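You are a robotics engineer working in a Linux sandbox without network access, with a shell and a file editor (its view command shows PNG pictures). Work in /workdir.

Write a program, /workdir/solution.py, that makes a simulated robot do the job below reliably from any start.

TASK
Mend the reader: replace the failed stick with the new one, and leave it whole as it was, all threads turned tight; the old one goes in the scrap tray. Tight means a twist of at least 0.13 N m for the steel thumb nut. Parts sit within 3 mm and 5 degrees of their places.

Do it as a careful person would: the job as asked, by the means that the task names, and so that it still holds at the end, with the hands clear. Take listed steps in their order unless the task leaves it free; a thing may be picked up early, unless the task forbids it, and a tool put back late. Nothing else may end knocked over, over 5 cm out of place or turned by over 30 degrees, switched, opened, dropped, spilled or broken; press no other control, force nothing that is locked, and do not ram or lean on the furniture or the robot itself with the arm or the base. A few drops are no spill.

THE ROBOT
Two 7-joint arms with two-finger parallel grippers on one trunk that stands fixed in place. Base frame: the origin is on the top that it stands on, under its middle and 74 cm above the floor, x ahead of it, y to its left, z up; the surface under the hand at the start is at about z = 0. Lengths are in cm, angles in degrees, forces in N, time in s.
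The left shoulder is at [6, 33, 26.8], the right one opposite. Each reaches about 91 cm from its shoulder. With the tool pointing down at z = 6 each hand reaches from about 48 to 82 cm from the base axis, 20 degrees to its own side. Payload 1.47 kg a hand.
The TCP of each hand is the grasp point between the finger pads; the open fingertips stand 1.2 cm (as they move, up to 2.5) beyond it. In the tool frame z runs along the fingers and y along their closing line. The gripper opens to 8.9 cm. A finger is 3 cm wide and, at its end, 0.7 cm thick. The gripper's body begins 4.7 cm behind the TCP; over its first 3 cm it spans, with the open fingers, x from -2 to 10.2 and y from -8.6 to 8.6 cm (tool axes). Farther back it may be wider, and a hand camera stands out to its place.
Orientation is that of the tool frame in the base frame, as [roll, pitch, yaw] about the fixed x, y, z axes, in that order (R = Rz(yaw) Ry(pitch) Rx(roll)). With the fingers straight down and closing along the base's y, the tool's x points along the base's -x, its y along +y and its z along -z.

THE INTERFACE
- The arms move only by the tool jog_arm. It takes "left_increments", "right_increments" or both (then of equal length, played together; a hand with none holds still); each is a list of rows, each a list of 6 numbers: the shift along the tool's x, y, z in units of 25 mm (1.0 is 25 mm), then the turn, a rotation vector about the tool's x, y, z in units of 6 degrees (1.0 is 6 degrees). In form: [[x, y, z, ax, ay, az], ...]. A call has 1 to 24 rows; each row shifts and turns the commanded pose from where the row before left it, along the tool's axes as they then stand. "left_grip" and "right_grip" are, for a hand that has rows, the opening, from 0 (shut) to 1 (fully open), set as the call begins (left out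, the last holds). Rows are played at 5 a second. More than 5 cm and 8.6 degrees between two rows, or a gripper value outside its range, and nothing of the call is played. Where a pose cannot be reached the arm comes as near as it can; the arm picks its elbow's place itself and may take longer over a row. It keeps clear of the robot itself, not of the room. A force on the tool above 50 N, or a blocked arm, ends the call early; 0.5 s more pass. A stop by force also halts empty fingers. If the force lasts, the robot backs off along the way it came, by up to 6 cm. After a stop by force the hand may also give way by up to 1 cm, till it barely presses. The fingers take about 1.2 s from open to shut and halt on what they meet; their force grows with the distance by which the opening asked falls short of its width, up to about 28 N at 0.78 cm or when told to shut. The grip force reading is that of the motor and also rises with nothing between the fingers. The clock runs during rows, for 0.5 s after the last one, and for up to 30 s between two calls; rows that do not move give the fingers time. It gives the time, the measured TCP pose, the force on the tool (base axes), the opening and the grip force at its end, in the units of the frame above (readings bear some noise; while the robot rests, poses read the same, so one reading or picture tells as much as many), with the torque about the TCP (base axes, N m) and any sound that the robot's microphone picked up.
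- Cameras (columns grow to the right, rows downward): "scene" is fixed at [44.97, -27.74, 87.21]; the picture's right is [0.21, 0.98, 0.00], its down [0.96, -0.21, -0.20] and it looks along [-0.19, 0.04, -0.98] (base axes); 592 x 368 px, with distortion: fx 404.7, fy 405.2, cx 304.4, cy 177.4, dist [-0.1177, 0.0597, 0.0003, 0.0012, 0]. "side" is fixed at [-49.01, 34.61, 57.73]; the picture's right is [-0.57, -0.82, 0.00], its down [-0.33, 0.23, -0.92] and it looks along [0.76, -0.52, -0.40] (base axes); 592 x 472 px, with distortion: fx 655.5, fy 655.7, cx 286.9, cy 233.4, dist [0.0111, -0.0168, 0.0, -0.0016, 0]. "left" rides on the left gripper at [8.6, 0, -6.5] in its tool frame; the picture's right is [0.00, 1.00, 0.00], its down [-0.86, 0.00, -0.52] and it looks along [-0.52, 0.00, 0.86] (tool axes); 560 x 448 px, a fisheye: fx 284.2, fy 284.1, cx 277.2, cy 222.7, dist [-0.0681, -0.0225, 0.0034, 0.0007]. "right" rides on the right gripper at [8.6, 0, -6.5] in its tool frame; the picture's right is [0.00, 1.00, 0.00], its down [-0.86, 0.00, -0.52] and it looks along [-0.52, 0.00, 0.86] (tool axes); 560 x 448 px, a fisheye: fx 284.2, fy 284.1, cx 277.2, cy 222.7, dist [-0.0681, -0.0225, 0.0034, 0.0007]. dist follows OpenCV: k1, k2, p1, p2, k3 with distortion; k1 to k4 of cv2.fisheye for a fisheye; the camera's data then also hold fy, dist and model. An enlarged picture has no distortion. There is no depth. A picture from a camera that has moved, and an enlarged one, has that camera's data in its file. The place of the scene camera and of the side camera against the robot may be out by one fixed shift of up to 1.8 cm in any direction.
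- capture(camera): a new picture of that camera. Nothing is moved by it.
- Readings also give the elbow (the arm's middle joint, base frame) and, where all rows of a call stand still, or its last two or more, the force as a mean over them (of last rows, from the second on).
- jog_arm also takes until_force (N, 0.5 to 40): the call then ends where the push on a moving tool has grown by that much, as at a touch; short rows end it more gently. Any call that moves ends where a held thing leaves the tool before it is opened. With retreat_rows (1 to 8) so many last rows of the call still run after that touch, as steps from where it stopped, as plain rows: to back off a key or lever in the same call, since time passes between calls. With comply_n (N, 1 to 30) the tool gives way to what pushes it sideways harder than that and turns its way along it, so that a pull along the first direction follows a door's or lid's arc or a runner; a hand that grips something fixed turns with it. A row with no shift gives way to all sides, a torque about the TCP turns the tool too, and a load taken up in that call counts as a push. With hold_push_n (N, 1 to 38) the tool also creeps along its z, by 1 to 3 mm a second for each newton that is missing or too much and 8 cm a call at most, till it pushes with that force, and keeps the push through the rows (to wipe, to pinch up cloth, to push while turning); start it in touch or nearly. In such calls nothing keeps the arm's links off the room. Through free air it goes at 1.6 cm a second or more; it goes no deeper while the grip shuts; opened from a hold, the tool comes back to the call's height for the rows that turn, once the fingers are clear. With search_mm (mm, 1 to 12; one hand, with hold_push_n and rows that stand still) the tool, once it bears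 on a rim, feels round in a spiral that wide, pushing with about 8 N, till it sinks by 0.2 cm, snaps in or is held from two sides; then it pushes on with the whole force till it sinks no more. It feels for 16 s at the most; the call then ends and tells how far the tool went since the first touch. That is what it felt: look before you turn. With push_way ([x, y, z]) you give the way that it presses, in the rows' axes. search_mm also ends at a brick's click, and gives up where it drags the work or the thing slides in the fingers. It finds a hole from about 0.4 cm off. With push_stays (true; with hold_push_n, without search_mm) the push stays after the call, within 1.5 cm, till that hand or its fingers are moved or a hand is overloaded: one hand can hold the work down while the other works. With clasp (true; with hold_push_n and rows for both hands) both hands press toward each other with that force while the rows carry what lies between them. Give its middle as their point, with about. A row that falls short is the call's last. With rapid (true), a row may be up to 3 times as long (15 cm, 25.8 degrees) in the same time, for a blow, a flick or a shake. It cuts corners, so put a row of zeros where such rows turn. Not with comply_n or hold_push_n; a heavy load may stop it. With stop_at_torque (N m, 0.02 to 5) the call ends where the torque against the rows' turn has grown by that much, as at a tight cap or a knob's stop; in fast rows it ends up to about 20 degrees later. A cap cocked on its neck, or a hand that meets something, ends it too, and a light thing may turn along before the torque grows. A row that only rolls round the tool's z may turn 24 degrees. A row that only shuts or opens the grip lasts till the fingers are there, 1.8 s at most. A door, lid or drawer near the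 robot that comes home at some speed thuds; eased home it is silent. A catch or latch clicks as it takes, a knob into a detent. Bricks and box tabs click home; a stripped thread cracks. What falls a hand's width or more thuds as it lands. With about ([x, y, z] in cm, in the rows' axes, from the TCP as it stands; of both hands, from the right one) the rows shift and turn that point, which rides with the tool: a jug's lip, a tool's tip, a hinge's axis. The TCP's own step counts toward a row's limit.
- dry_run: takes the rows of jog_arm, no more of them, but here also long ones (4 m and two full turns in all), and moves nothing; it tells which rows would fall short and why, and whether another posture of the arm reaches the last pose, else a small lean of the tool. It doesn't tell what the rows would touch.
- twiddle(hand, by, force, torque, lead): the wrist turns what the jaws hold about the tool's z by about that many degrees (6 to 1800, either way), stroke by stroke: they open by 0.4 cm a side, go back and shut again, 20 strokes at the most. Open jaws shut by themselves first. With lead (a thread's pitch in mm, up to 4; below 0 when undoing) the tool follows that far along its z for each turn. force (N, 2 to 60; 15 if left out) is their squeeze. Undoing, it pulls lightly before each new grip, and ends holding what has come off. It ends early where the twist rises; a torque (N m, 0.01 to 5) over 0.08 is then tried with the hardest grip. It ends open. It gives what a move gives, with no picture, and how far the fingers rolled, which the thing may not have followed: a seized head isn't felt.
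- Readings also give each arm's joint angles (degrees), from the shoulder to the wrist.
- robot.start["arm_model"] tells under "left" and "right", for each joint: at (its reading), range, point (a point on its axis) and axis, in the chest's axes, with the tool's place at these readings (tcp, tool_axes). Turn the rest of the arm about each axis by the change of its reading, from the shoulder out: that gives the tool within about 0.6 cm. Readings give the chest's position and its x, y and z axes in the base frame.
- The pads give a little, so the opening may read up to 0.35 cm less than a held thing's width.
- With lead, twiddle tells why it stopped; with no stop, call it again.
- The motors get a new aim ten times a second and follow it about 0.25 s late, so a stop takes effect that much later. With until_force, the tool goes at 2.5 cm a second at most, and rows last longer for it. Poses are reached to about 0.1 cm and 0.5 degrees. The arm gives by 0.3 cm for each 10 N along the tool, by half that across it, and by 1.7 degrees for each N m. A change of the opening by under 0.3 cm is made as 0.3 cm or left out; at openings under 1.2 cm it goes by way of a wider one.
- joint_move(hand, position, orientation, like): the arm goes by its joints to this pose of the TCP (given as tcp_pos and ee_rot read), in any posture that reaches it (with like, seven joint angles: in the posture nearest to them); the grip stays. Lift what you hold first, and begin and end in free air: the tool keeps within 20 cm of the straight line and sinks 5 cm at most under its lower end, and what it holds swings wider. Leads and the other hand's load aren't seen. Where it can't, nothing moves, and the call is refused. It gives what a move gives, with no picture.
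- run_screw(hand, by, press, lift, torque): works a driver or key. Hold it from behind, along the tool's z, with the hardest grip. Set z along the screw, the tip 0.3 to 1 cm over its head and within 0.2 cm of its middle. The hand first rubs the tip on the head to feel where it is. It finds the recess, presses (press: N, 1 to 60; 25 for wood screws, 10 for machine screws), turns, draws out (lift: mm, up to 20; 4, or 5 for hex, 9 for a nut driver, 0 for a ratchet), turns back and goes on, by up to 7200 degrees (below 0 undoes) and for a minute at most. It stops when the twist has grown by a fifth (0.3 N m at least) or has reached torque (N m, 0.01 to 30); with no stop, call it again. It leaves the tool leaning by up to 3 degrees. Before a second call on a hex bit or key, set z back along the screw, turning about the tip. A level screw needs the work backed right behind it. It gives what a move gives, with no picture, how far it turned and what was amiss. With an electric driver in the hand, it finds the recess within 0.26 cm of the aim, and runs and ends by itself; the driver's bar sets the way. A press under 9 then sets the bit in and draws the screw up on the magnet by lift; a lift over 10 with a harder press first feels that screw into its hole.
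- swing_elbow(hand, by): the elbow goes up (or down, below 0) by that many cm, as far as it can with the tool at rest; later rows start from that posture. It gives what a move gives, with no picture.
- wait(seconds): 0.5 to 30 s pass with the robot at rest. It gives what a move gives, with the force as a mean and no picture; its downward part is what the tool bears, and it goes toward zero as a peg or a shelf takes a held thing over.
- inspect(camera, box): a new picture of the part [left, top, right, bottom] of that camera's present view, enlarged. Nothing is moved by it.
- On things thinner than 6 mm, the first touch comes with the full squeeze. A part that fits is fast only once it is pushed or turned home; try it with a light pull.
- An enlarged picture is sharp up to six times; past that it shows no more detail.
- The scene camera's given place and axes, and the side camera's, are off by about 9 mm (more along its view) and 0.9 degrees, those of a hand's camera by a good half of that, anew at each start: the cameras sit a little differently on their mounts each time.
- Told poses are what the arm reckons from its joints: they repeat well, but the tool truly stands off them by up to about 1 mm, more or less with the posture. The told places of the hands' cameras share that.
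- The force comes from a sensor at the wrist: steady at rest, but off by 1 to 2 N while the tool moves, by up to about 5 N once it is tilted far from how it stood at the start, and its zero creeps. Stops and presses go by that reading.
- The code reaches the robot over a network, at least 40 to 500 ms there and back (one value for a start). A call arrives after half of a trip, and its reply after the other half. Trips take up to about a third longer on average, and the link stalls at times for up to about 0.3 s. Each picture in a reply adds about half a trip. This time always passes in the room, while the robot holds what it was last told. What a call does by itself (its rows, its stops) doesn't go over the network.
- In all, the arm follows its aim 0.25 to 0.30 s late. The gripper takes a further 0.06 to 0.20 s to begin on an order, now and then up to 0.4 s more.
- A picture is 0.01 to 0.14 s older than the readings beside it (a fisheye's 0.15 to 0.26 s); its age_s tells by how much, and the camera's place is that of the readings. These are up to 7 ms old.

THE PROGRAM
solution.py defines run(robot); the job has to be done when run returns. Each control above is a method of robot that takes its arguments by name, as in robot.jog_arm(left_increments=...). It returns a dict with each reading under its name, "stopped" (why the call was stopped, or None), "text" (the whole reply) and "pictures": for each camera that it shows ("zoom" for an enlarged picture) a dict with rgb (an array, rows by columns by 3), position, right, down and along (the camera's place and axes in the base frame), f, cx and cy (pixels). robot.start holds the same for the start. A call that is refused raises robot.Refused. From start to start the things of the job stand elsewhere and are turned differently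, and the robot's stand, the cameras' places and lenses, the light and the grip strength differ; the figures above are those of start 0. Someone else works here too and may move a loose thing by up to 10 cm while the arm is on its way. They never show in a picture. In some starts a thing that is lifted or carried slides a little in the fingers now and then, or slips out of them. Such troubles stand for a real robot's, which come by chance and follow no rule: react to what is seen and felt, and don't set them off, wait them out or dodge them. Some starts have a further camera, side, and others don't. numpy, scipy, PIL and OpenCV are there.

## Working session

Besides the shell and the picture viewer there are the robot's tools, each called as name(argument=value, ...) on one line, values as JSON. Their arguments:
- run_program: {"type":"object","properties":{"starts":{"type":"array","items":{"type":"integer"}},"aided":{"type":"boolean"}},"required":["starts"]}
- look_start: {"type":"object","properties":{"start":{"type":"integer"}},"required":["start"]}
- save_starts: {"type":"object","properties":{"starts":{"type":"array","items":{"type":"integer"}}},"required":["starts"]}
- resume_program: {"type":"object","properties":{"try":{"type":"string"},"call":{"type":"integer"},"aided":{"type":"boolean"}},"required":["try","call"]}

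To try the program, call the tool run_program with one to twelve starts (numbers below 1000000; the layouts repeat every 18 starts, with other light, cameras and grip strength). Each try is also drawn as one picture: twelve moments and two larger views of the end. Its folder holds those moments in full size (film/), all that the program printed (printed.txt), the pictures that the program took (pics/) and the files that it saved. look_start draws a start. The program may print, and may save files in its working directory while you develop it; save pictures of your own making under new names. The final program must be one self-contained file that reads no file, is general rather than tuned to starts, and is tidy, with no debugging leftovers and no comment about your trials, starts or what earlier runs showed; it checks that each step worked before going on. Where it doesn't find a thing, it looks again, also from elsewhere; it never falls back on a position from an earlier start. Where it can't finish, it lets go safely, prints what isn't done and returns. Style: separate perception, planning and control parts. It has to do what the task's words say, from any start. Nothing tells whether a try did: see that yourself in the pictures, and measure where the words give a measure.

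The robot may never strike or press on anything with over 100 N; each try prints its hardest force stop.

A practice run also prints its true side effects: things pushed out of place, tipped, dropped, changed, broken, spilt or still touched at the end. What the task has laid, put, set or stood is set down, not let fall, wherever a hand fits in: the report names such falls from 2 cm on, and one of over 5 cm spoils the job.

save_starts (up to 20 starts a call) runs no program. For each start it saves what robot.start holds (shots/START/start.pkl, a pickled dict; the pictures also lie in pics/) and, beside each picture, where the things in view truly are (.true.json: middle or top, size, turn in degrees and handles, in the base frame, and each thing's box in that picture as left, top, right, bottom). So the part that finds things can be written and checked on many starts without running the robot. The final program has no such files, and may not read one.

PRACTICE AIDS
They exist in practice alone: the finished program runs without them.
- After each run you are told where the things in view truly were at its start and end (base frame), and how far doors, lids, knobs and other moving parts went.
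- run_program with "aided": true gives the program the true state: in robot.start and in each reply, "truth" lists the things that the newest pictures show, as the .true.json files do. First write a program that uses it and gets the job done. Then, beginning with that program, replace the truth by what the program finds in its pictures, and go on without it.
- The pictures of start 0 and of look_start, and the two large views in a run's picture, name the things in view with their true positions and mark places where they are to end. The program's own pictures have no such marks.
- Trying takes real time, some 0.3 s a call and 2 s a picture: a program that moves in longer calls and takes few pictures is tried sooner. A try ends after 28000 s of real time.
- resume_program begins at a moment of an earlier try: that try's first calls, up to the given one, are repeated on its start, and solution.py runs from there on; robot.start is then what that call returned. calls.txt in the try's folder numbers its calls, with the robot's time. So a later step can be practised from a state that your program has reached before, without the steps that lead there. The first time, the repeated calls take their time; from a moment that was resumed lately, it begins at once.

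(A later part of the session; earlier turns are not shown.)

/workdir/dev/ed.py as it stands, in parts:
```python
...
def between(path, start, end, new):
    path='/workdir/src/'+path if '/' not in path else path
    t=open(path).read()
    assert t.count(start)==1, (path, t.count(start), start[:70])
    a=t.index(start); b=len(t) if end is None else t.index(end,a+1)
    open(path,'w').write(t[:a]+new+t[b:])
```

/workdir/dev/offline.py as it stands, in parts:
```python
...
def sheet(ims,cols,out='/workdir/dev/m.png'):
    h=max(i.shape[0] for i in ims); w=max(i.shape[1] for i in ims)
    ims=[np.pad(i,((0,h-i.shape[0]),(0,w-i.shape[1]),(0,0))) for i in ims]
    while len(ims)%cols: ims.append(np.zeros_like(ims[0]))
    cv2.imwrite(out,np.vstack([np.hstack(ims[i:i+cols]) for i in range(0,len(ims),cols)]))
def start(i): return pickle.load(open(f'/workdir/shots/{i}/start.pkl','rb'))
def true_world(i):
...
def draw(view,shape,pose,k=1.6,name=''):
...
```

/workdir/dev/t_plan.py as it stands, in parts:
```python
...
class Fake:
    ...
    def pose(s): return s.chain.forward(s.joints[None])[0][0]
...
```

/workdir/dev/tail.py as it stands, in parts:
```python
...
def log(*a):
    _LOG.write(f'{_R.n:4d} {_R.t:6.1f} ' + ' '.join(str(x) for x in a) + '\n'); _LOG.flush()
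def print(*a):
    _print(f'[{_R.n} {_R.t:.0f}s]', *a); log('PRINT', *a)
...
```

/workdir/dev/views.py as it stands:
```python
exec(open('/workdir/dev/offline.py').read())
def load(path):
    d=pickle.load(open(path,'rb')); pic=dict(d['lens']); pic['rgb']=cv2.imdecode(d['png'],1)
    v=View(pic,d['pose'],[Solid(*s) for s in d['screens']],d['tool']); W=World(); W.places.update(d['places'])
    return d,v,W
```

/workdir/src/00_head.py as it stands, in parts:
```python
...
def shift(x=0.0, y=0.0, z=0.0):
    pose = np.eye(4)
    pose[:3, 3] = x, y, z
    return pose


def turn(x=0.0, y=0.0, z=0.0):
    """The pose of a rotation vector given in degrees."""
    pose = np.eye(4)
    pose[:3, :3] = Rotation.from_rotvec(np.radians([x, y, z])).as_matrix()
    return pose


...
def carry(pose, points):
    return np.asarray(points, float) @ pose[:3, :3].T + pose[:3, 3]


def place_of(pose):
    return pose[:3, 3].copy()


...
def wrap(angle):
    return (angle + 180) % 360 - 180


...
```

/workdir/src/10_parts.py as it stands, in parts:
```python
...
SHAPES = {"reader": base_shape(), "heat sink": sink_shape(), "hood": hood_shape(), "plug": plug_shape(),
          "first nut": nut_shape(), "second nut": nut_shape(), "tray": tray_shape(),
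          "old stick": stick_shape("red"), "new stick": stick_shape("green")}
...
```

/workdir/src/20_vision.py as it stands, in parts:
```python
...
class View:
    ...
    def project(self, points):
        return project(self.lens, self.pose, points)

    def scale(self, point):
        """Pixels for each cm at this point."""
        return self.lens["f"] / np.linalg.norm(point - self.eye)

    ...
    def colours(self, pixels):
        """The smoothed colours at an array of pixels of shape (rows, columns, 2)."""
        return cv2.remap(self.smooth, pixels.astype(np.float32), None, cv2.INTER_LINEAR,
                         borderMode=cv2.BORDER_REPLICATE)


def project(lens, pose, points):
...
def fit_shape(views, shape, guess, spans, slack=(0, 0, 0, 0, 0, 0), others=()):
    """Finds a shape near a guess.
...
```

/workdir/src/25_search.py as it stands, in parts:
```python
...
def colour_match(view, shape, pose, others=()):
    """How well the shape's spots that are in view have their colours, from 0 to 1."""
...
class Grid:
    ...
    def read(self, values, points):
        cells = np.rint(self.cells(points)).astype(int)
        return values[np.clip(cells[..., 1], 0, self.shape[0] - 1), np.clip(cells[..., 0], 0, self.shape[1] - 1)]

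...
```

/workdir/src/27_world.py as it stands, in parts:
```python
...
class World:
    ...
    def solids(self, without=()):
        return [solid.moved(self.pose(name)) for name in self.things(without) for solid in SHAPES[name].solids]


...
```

View /workdir/runs/031_start23/film.png

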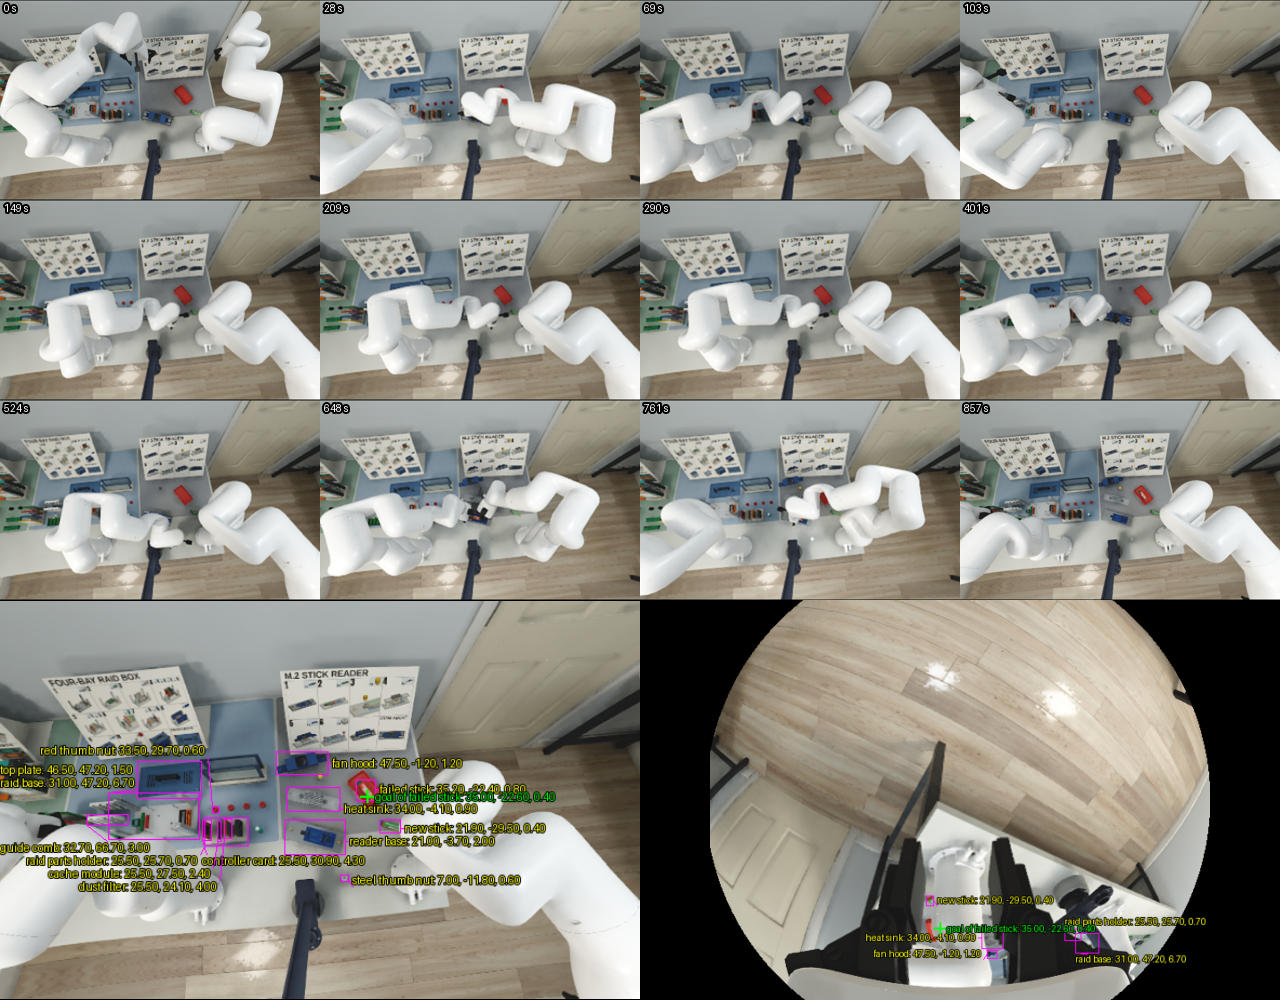

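```bash
cd /workdir; python3 - <<'E'
exec(open('/workdir/dev/views.py').read())
import json
d,v,W=load('runs/031_start23/v_0047.pkl')
print({k:x for k,x in json.load(open('runs/031_start23/pics/000_scene.json')).items()})
fs=sorted(glob.glob('runs/031_start23/pics/*_scene.png')); print(fs)
ims=[cv2.resize(cv2.imread(f),None,fx=1.4,fy=1.4) for f in (fs[0],fs[4])]
sheet(ims,2)
for i in range(18):
    w=true_world(i); p=start(i)['pictures']['scene']
    print(i,[ (n,place_of(w.pose(n))[:2].round()) for n in ('reader','tray','new stick')], np.round(p['position']), p['rgb'].shape, round(p['f']), 'side' in start(i)['pictures'])
d,v,W=load('runs/031_start20/v_0458.pkl'); shape=SHAPES['new stick']; oth=W.solids(without=['new stick'])
for x in np.arange(-1.2,1.21,.2):
    f=fit_shape([v],shape,d['guess']@shift(x),(.1,.1,0,0,0,1),(.5,.5,.03,.3,.3,3),oth); print(round(x,1),round(f.found,2),between(d['guess'],f.pose),round(colour_match(v,shape,f.pose,oth),2))
f=fit_shape([v],shape,d['guess'],d['spans'],(.5,.5,.03,.3,.3,3),oth); print(round(f.found,2),between(d['guess'],f.pose))
E
```

```text
{'position': [3.59, -7.32, 94.17], 'right': [-0.0963, -0.9953, 0.0], 'down': [-0.9407, 0.091, -0.3269], 'along': [0.3254, -0.0315, -0.945], 'f': 269.6, 'cx': 304.4, 'cy': 177.4, 'fy': 270.0, 'dist': [-0.1177, 0.0597, 0.0003, 0.0012, 0], 'model': 'radial', 'age_s': 0.11}
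['runs/031_start23/pics/000_scene.png', 'runs/031_start23/pics/007_scene.png', 'runs/031_start23/pics/011_scene.png', 'runs/031_start23/pics/054_scene.png', 'runs/031_start23/pics/056_scene.png', 'runs/031_start23/pics/058_scene.png', 'runs/031_start23/pics/070_scene.png']
0 [('reader', array([ 30., -16.])), ('tray', array([ 31., -36.])), ('new stick', array([ 17., -32.]))] [ 45. -28.  87.] (368, 592, 3) 405 True
1 [('reader', array([33., -3.])), ('tray', array([ 30., -23.])), ('new stick', array([ 21., -23.]))] [ -0. -10.  88.] (368, 592, 3) 451 True
2 [('reader', array([29., -1.])), ('tray', array([ 30., -23.])), ('new stick', array([ 14., -15.]))] [ -6.  11. 121.] (368, 592, 3) 457 True
3 [('reader', array([26.,  5.])), ('tray', array([ 11., -18.])), ('new stick', array([ 23., -22.]))] [-16.   2. 129.] (368, 592, 3) 457 True
4 [('reader', array([30.,  5.])), ('tray', array([ 30., -12.])), ('new stick', array([ 12., -12.]))] [19. -1. 94.] (368, 592, 3) 436 True
5 [('reader', array([21., -4.])), ('tray', array([ 35., -23.])), ('new stick', array([ 22., -30.]))] [-10.  -9.  90.] (368, 592, 3) 408 True
6 [('reader', array([18.,  6.])), ('tray', array([ 31., -15.])), ('new stick', array([ 13., -20.]))] [-11.  36.  83.] (368, 592, 3) 451 True
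7 [('reader', array([37., -4.])), ('tray', array([ 16., -15.])), ('new stick', array([ 35., -25.]))] [-2. 11. 92.] (368, 592, 3) 457 True
8 [('reader', array([19.,  2.])), ('tray', array([ 36., -21.])), ('new stick', array([ 22., -29.]))] [ -5. -13.  95.] (368, 592, 3) 358 True
9 [('reader', array([ 22., -13.])), ('tray', array([ 25., -33.])), ('new stick', array([ 10., -23.]))] [-4. -7. 87.] (368, 592, 3) 457 True
10 [('reader', array([22.,  3.])), ('tray', array([ 35., -23.])), ('new stick', array([ 28., -13.]))] [  2. -16.  94.] (368, 592, 3) 399 True
11 [('reader', array([24., -6.])), ('tray', array([ 36., -23.])), ('new stick', array([ 11., -13.]))] [ 4. -3. 89.] (368, 592, 3) 351 True
12 [('reader', array([33., -4.])), ('tray', array([ 35., -23.])), ('new stick', array([ 19., -10.]))] [  9. -20.  88.] (368, 592, 3) 457 True
13 [('reader', array([26., -5.])), ('tray', array([ 32., -22.])), ('new stick', array([ 15., -24.]))] [ 8. -5. 92.] (368, 592, 3) 440 True
14 [('reader', array([30.,  2.])), ('tray', array([ 30., -23.])), ('new stick', array([ 21., -17.]))] [ 4. -3. 87.] (368, 592, 3) 445 True
15 [('reader', array([ 26., -35.])), ('tray', array([ 18., -54.])), ('new stick', array([ 34., -61.]))] [ 27. -45. 100.] (368, 592, 3) 457 True
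16 [('reader', array([32., -3.])), ('tray', array([ 30., -23.])), ('new stick', array([ 17., -22.]))] [32. -8. 94.] (368, 592, 3) 451 True
17 [('reader', array([37., -5.])), ('tray', array([19., -8.])), ('new stick', array([ 23., -26.]))] [  3. -38.  92.] (368, 592, 3) 457 True
-1.2 0.45 [-1.15  0.02  0.01 -0.01 -0.1   0.37] 0.56
-1.0 0.52 [-0.98  0.02  0.02 -0.    0.09  0.38] 0.45
-0.8 0.48 [-0.74  0.02  0.02 -0.    0.08  0.37] 0.22
-0.6 0.5 [-0.63  0.02  0.02 -0.   -0.03  0.37] 0.11
-0.4 0.47 [-0.33  0.02  0.02 -0.01 -0.05  0.36] 0.86
-0.2 0.78 [-0.17  0.02  0.02 -0.    0.07  0.36] 0.67
-0.0 0.63 [-0.04  0.02  0.02 -0.01  0.02  0.37] 0.75
0.2 0.79 [ 0.3   0.03  0.02 -0.    0.1   0.37] 0.42
0.4 0.79 [0.3  0.03 0.02 0.01 0.06 0.37] 0.42
0.6 0.8 [0.71 0.03 0.02 0.   0.1  0.37] 0.73
0.8 0.8 [0.71 0.03 0.02 0.   0.1  0.37] 0.73
1.0 0.54 [ 0.96  0.03  0.02 -0.    0.04  0.37] 0.67
1.2 0.55 [ 1.12  0.03  0.01 -0.01  0.01  0.37] 0.54
0.78 [-0.17  0.02  0.02  0.    0.07  0.37]
```

View /workdir/dev/m.png

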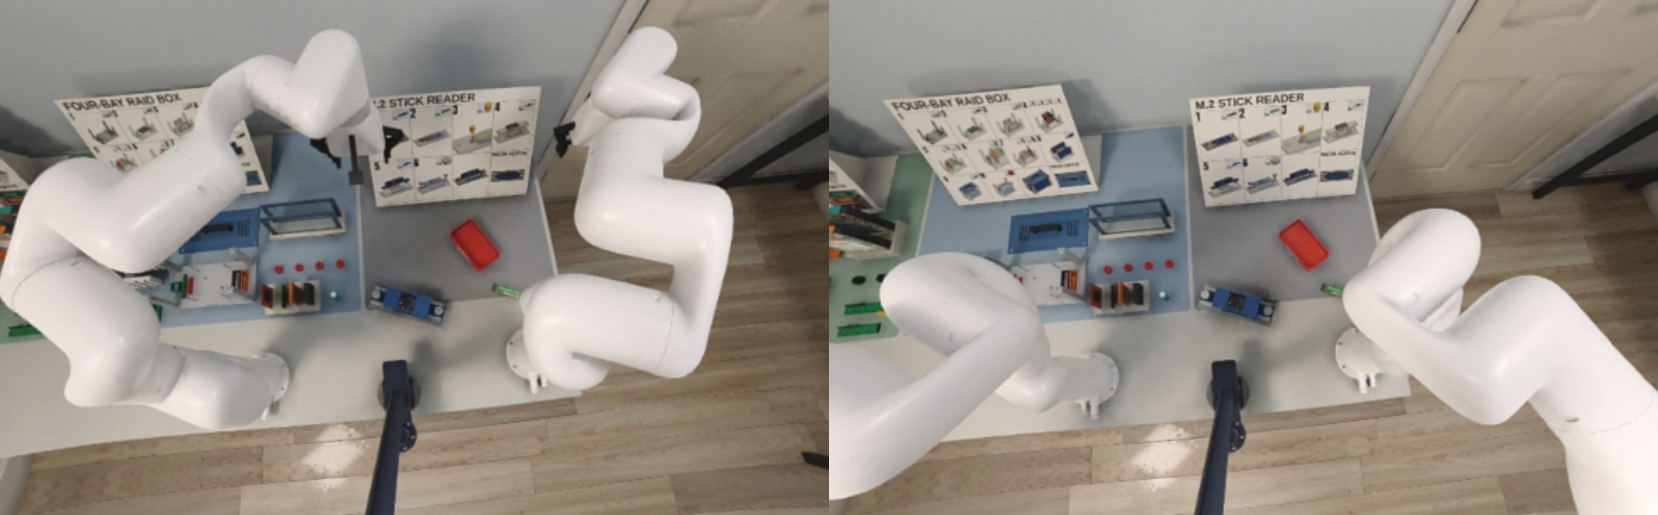

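```bash
cd /workdir; cat > dev/t_col.py <<'E'
exec(open('/workdir/dev/views.py').read())
import re
def hsv(v,pts):
    c=v.colours(v.project(pts)[None]); h=cv2.cvtColor(c/255,cv2.COLOR_RGB2HSV)[0]; h[:,0]=wrap(h[:,0]); return np.median(h,0)
for run in sorted(glob.glob('runs/02[89]*')+glob.glob('runs/03[1-9]*')):
    for l in open(run+'/log.txt'):
        m=re.match(r'\s*(\d+)\s+\S+ (RATE|REFIT) (old|new) stick (.*?)(0\.\d\d|1\.00) ',l)
        if not m or float(m[5])<0.8: continue
        try: d,v,W=load(f'{run}/v_{int(m[1]):04d}.pkl')
        except Exception: continue
        P=d['result']; z=.8
        g=lambda xs,ys,z:hsv(v,carry(P,list(itertools.product(xs,ys,[z]))))
        print(run[-10:],m[1],m[3],m[4][:12],m[5],'lab',g([-2.85,2.85],[-.6,0,.6],z),'cu-',g([-3.19],[-.6,0,.6],z),'cu+',g([3.2],[-.6,0,.6],z),'tail',g([-4.1],[-.6,0,.6],.22), round(v.scale(place_of(P))))
E
python3 dev/t_col.py; python3 - <<'E'
exec(open('/workdir/dev/views.py').read())
d,v,W=load('runs/031_start20/v_0458.pkl'); shape=SHAPES['new stick']
d2,v2,W2=load('runs/031_start20/v_0475.pkl')
sheet([draw(v,shape,d['guess']@shift(-.17,.02,.02)@turn(z=.37),2.2),draw(v2,shape,d2['result'],2.2)],2)
E
```

```text
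28_start19 431 old on reader Tr 1.00 lab [3.48 0.6  0.98] cu- [26.97  0.45  0.73] cu+ [26.38  0.35  0.95] tail [150.51   0.57   0.54] 47
28_start19 466 old on reader Tr 1.00 lab [3.4  0.62 0.79] cu- [26.04  0.36  0.75] cu+ [26.05  0.36  0.79] tail [150.94   0.39   0.48] 45
28_start19 486 old on tray True 1.00 lab [4.44 0.66 0.77] cu- [26.41  0.46  0.61] cu+ [24.48  0.52  0.52] tail [150.02   0.62   0.51] 45
28_start19 489 new left  0.99 lab [137.57   0.55   0.66] cu- [29.7   0.66  0.81] cu+ [28.86  0.7   0.78] tail [147.83   0.62   0.51] 40
28_start19 492 new left  0.98 lab [137.83   0.54   0.63] cu- [29.62  0.67  0.78] cu+ [29.39  0.71  0.75] tail [147.81   0.63   0.48] 40
28_start19 523 new on reader Tr 0.98 lab [82.21  0.67  0.68] cu- [139.93   0.64   0.59] cu+ [34.14  0.83  0.89] tail [28.33  0.7   0.65] 46
29_start19 489 new left  1.00 lab [137.3    0.57   0.59] cu- [28.83  0.69  0.74] cu+ [28.6   0.72  0.72] tail [147.3    0.64   0.45] 40
29_start19 492 new left  0.95 lab [136.1    0.57   0.61] cu- [28.97  0.69  0.76] cu+ [27.9   0.72  0.72] tail [147.12   0.64   0.46] 40
29_start19 499 new on left True 1.00 lab [138.58   0.64   0.6 ] cu- [30.15  0.66  0.68] cu+ [26.1   0.74  0.73] tail [26.62  0.7   0.71] 47
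29_start19 506 new on reader Tr 0.84 lab [138.39   0.64   0.55] cu- [26.03  0.72  0.59] cu+ [27.01  0.73  0.63] tail [144.84   0.65   0.36] 46
29_start19 576 new on reader Tr 0.95 lab [140.52   0.54   0.66] cu- [30.83  0.6   0.91] cu+ [29.87  0.66  0.8 ] tail [150.18   0.57   0.53] 34
31_start20 47 new None  0.94 lab [143.19   0.63   0.56] cu- [28.6   0.64  0.66] cu+ [27.54  0.7   0.6 ] tail [151.16   0.69   0.38] 24
31_start20 376 old on reader Tr 0.98 lab [1.31 0.64 0.71] cu- [23.28  0.34  0.64] cu+ [24.52  0.39  0.58] tail [158.73   0.46   0.43] 45
31_start20 414 old on reader Tr 0.99 lab [2.85 0.73 0.63] cu- [25.37  0.49  0.37] cu+ [24.6   0.51  0.4 ] tail [149.41   0.58   0.31] 50
31_start20 429 old on left True 0.90 lab [2.36 0.68 0.6 ] cu- [23.6   0.48  0.4 ] cu+ [24.73  0.54  0.33] tail [23.48  0.47  0.4 ] 47
31_start20 437 old on tray True 0.96 lab [2.65 0.64 0.7 ] cu- [23.87  0.48  0.46] cu+ [25.37  0.47  0.52] tail [148.86   0.6    0.33] 46
31_start20 451 new on left True 0.99 lab [140.42   0.68   0.41] cu- [27.1   0.68  0.52] cu+ [25.59  0.74  0.49] tail [27.33  0.67  0.52] 47
31_start20 468 new on left True 0.99 lab [141.31   0.68   0.43] cu- [27.41  0.67  0.53] cu+ [26.8   0.73  0.52] tail [27.4   0.66  0.53] 45
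31_start20 475 new on reader Tr 0.99 lab [141.53   0.68   0.45] cu- [27.75  0.7   0.53] cu+ [26.69  0.73  0.52] tail [150.36   0.64   0.32] 47
31_start21 48 new None  0.83 lab [136.83   0.59   0.51] cu- [28.22  0.69  0.58] cu+ [29.79  0.69  0.61] tail [149.4    0.66   0.36] 15
31_start21 424 old on reader Tr 0.99 lab [1.14 0.7  0.62] cu- [21.82  0.48  0.42] cu+ [21.19  0.43  0.52] tail [153.94   0.64   0.38] 50
31_start21 456 old on reader Tr 0.99 lab [2.14 0.7  0.64] cu- [23.42  0.53  0.39] cu+ [22.18  0.5   0.54] tail [143.96   0.57   0.32] 50
31_start21 488 old on reader Tr 0.97 lab [1.25 0.7  0.67] cu- [20.55  0.49  0.36] cu+ [19.99  0.44  0.52] tail [146.44   0.58   0.27] 44
31_start22 60 new None  0.99 lab [137.79   0.65   0.47] cu- [25.36  0.74  0.55] cu+ [25.5   0.76  0.55] tail [140.96   0.65   0.29] 24
31_start22 391 old on reader Tr 0.99 lab [3.14 0.66 0.69] cu- [25.64  0.5   0.48] cu+ [24.97  0.4   0.64] tail [150.14   0.65   0.43] 50
31_start22 427 old on reader Tr 0.98 lab [2.45 0.7  0.58] cu- [26.4   0.46  0.52] cu+ [25.55  0.53  0.36] tail [151.38   0.54   0.37] 44
31_start22 438 old on right Tru 0.96 lab [1.87 0.74 0.55] cu- [23.82  0.45  0.46] cu+ [18.57  0.49  0.21] tail [25.05  0.43  0.45] 49
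31_start22 446 old on tray True 0.98 lab [2.32 0.74 0.6 ] cu- [25.19  0.49  0.37] cu+ [21.01  0.54  0.3 ] tail [150.63   0.6    0.32] 47
31_start22 449 new right  0.99 lab [142.5    0.69   0.47] cu- [25.51  0.72  0.47] cu+ [29.94  0.66  0.62] tail [143.46   0.68   0.28] 46
31_start22 457 new on right Tru 0.99 lab [140.1    0.65   0.39] cu- [24.89  0.7   0.45] cu+ [28.52  0.56  0.61] tail [143.85   0.68   0.3 ] 62
31_start22 506 new on reader Tr 0.99 lab [142.38   0.63   0.5 ] cu- [28.28  0.69  0.57] cu+ [31.51  0.64  0.75] tail [140.23   0.53   0.35] 53
31_start23 426 old on reader Tr 0.99 lab [5.54 0.72 0.73] cu- [25.12  0.55  0.45] cu+ [25.64  0.59  0.44] tail [146.49   0.66   0.4 ] 44
31_start23 455 old on tray True 0.95 lab [4.51 0.77 0.71] cu- [23.    0.58  0.34] cu+ [24.79  0.59  0.41] tail [138.55   0.65   0.31] 47
32_start20 47 new None  0.93 lab [143.08   0.63   0.56] cu- [28.6   0.64  0.67] cu+ [27.69  0.69  0.61] tail [151.3    0.7    0.38] 24
32_start21 48 new None  0.83 lab [137.04   0.59   0.51] cu- [28.22  0.69  0.58] cu+ [29.66  0.69  0.61] tail [149.32   0.66   0.36] 15
32_start22 51 new None  0.99 lab [137.98   0.65   0.47] cu- [25.23  0.73  0.55] cu+ [25.42  0.76  0.56] tail [141.01   0.65   0.28] 24
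```

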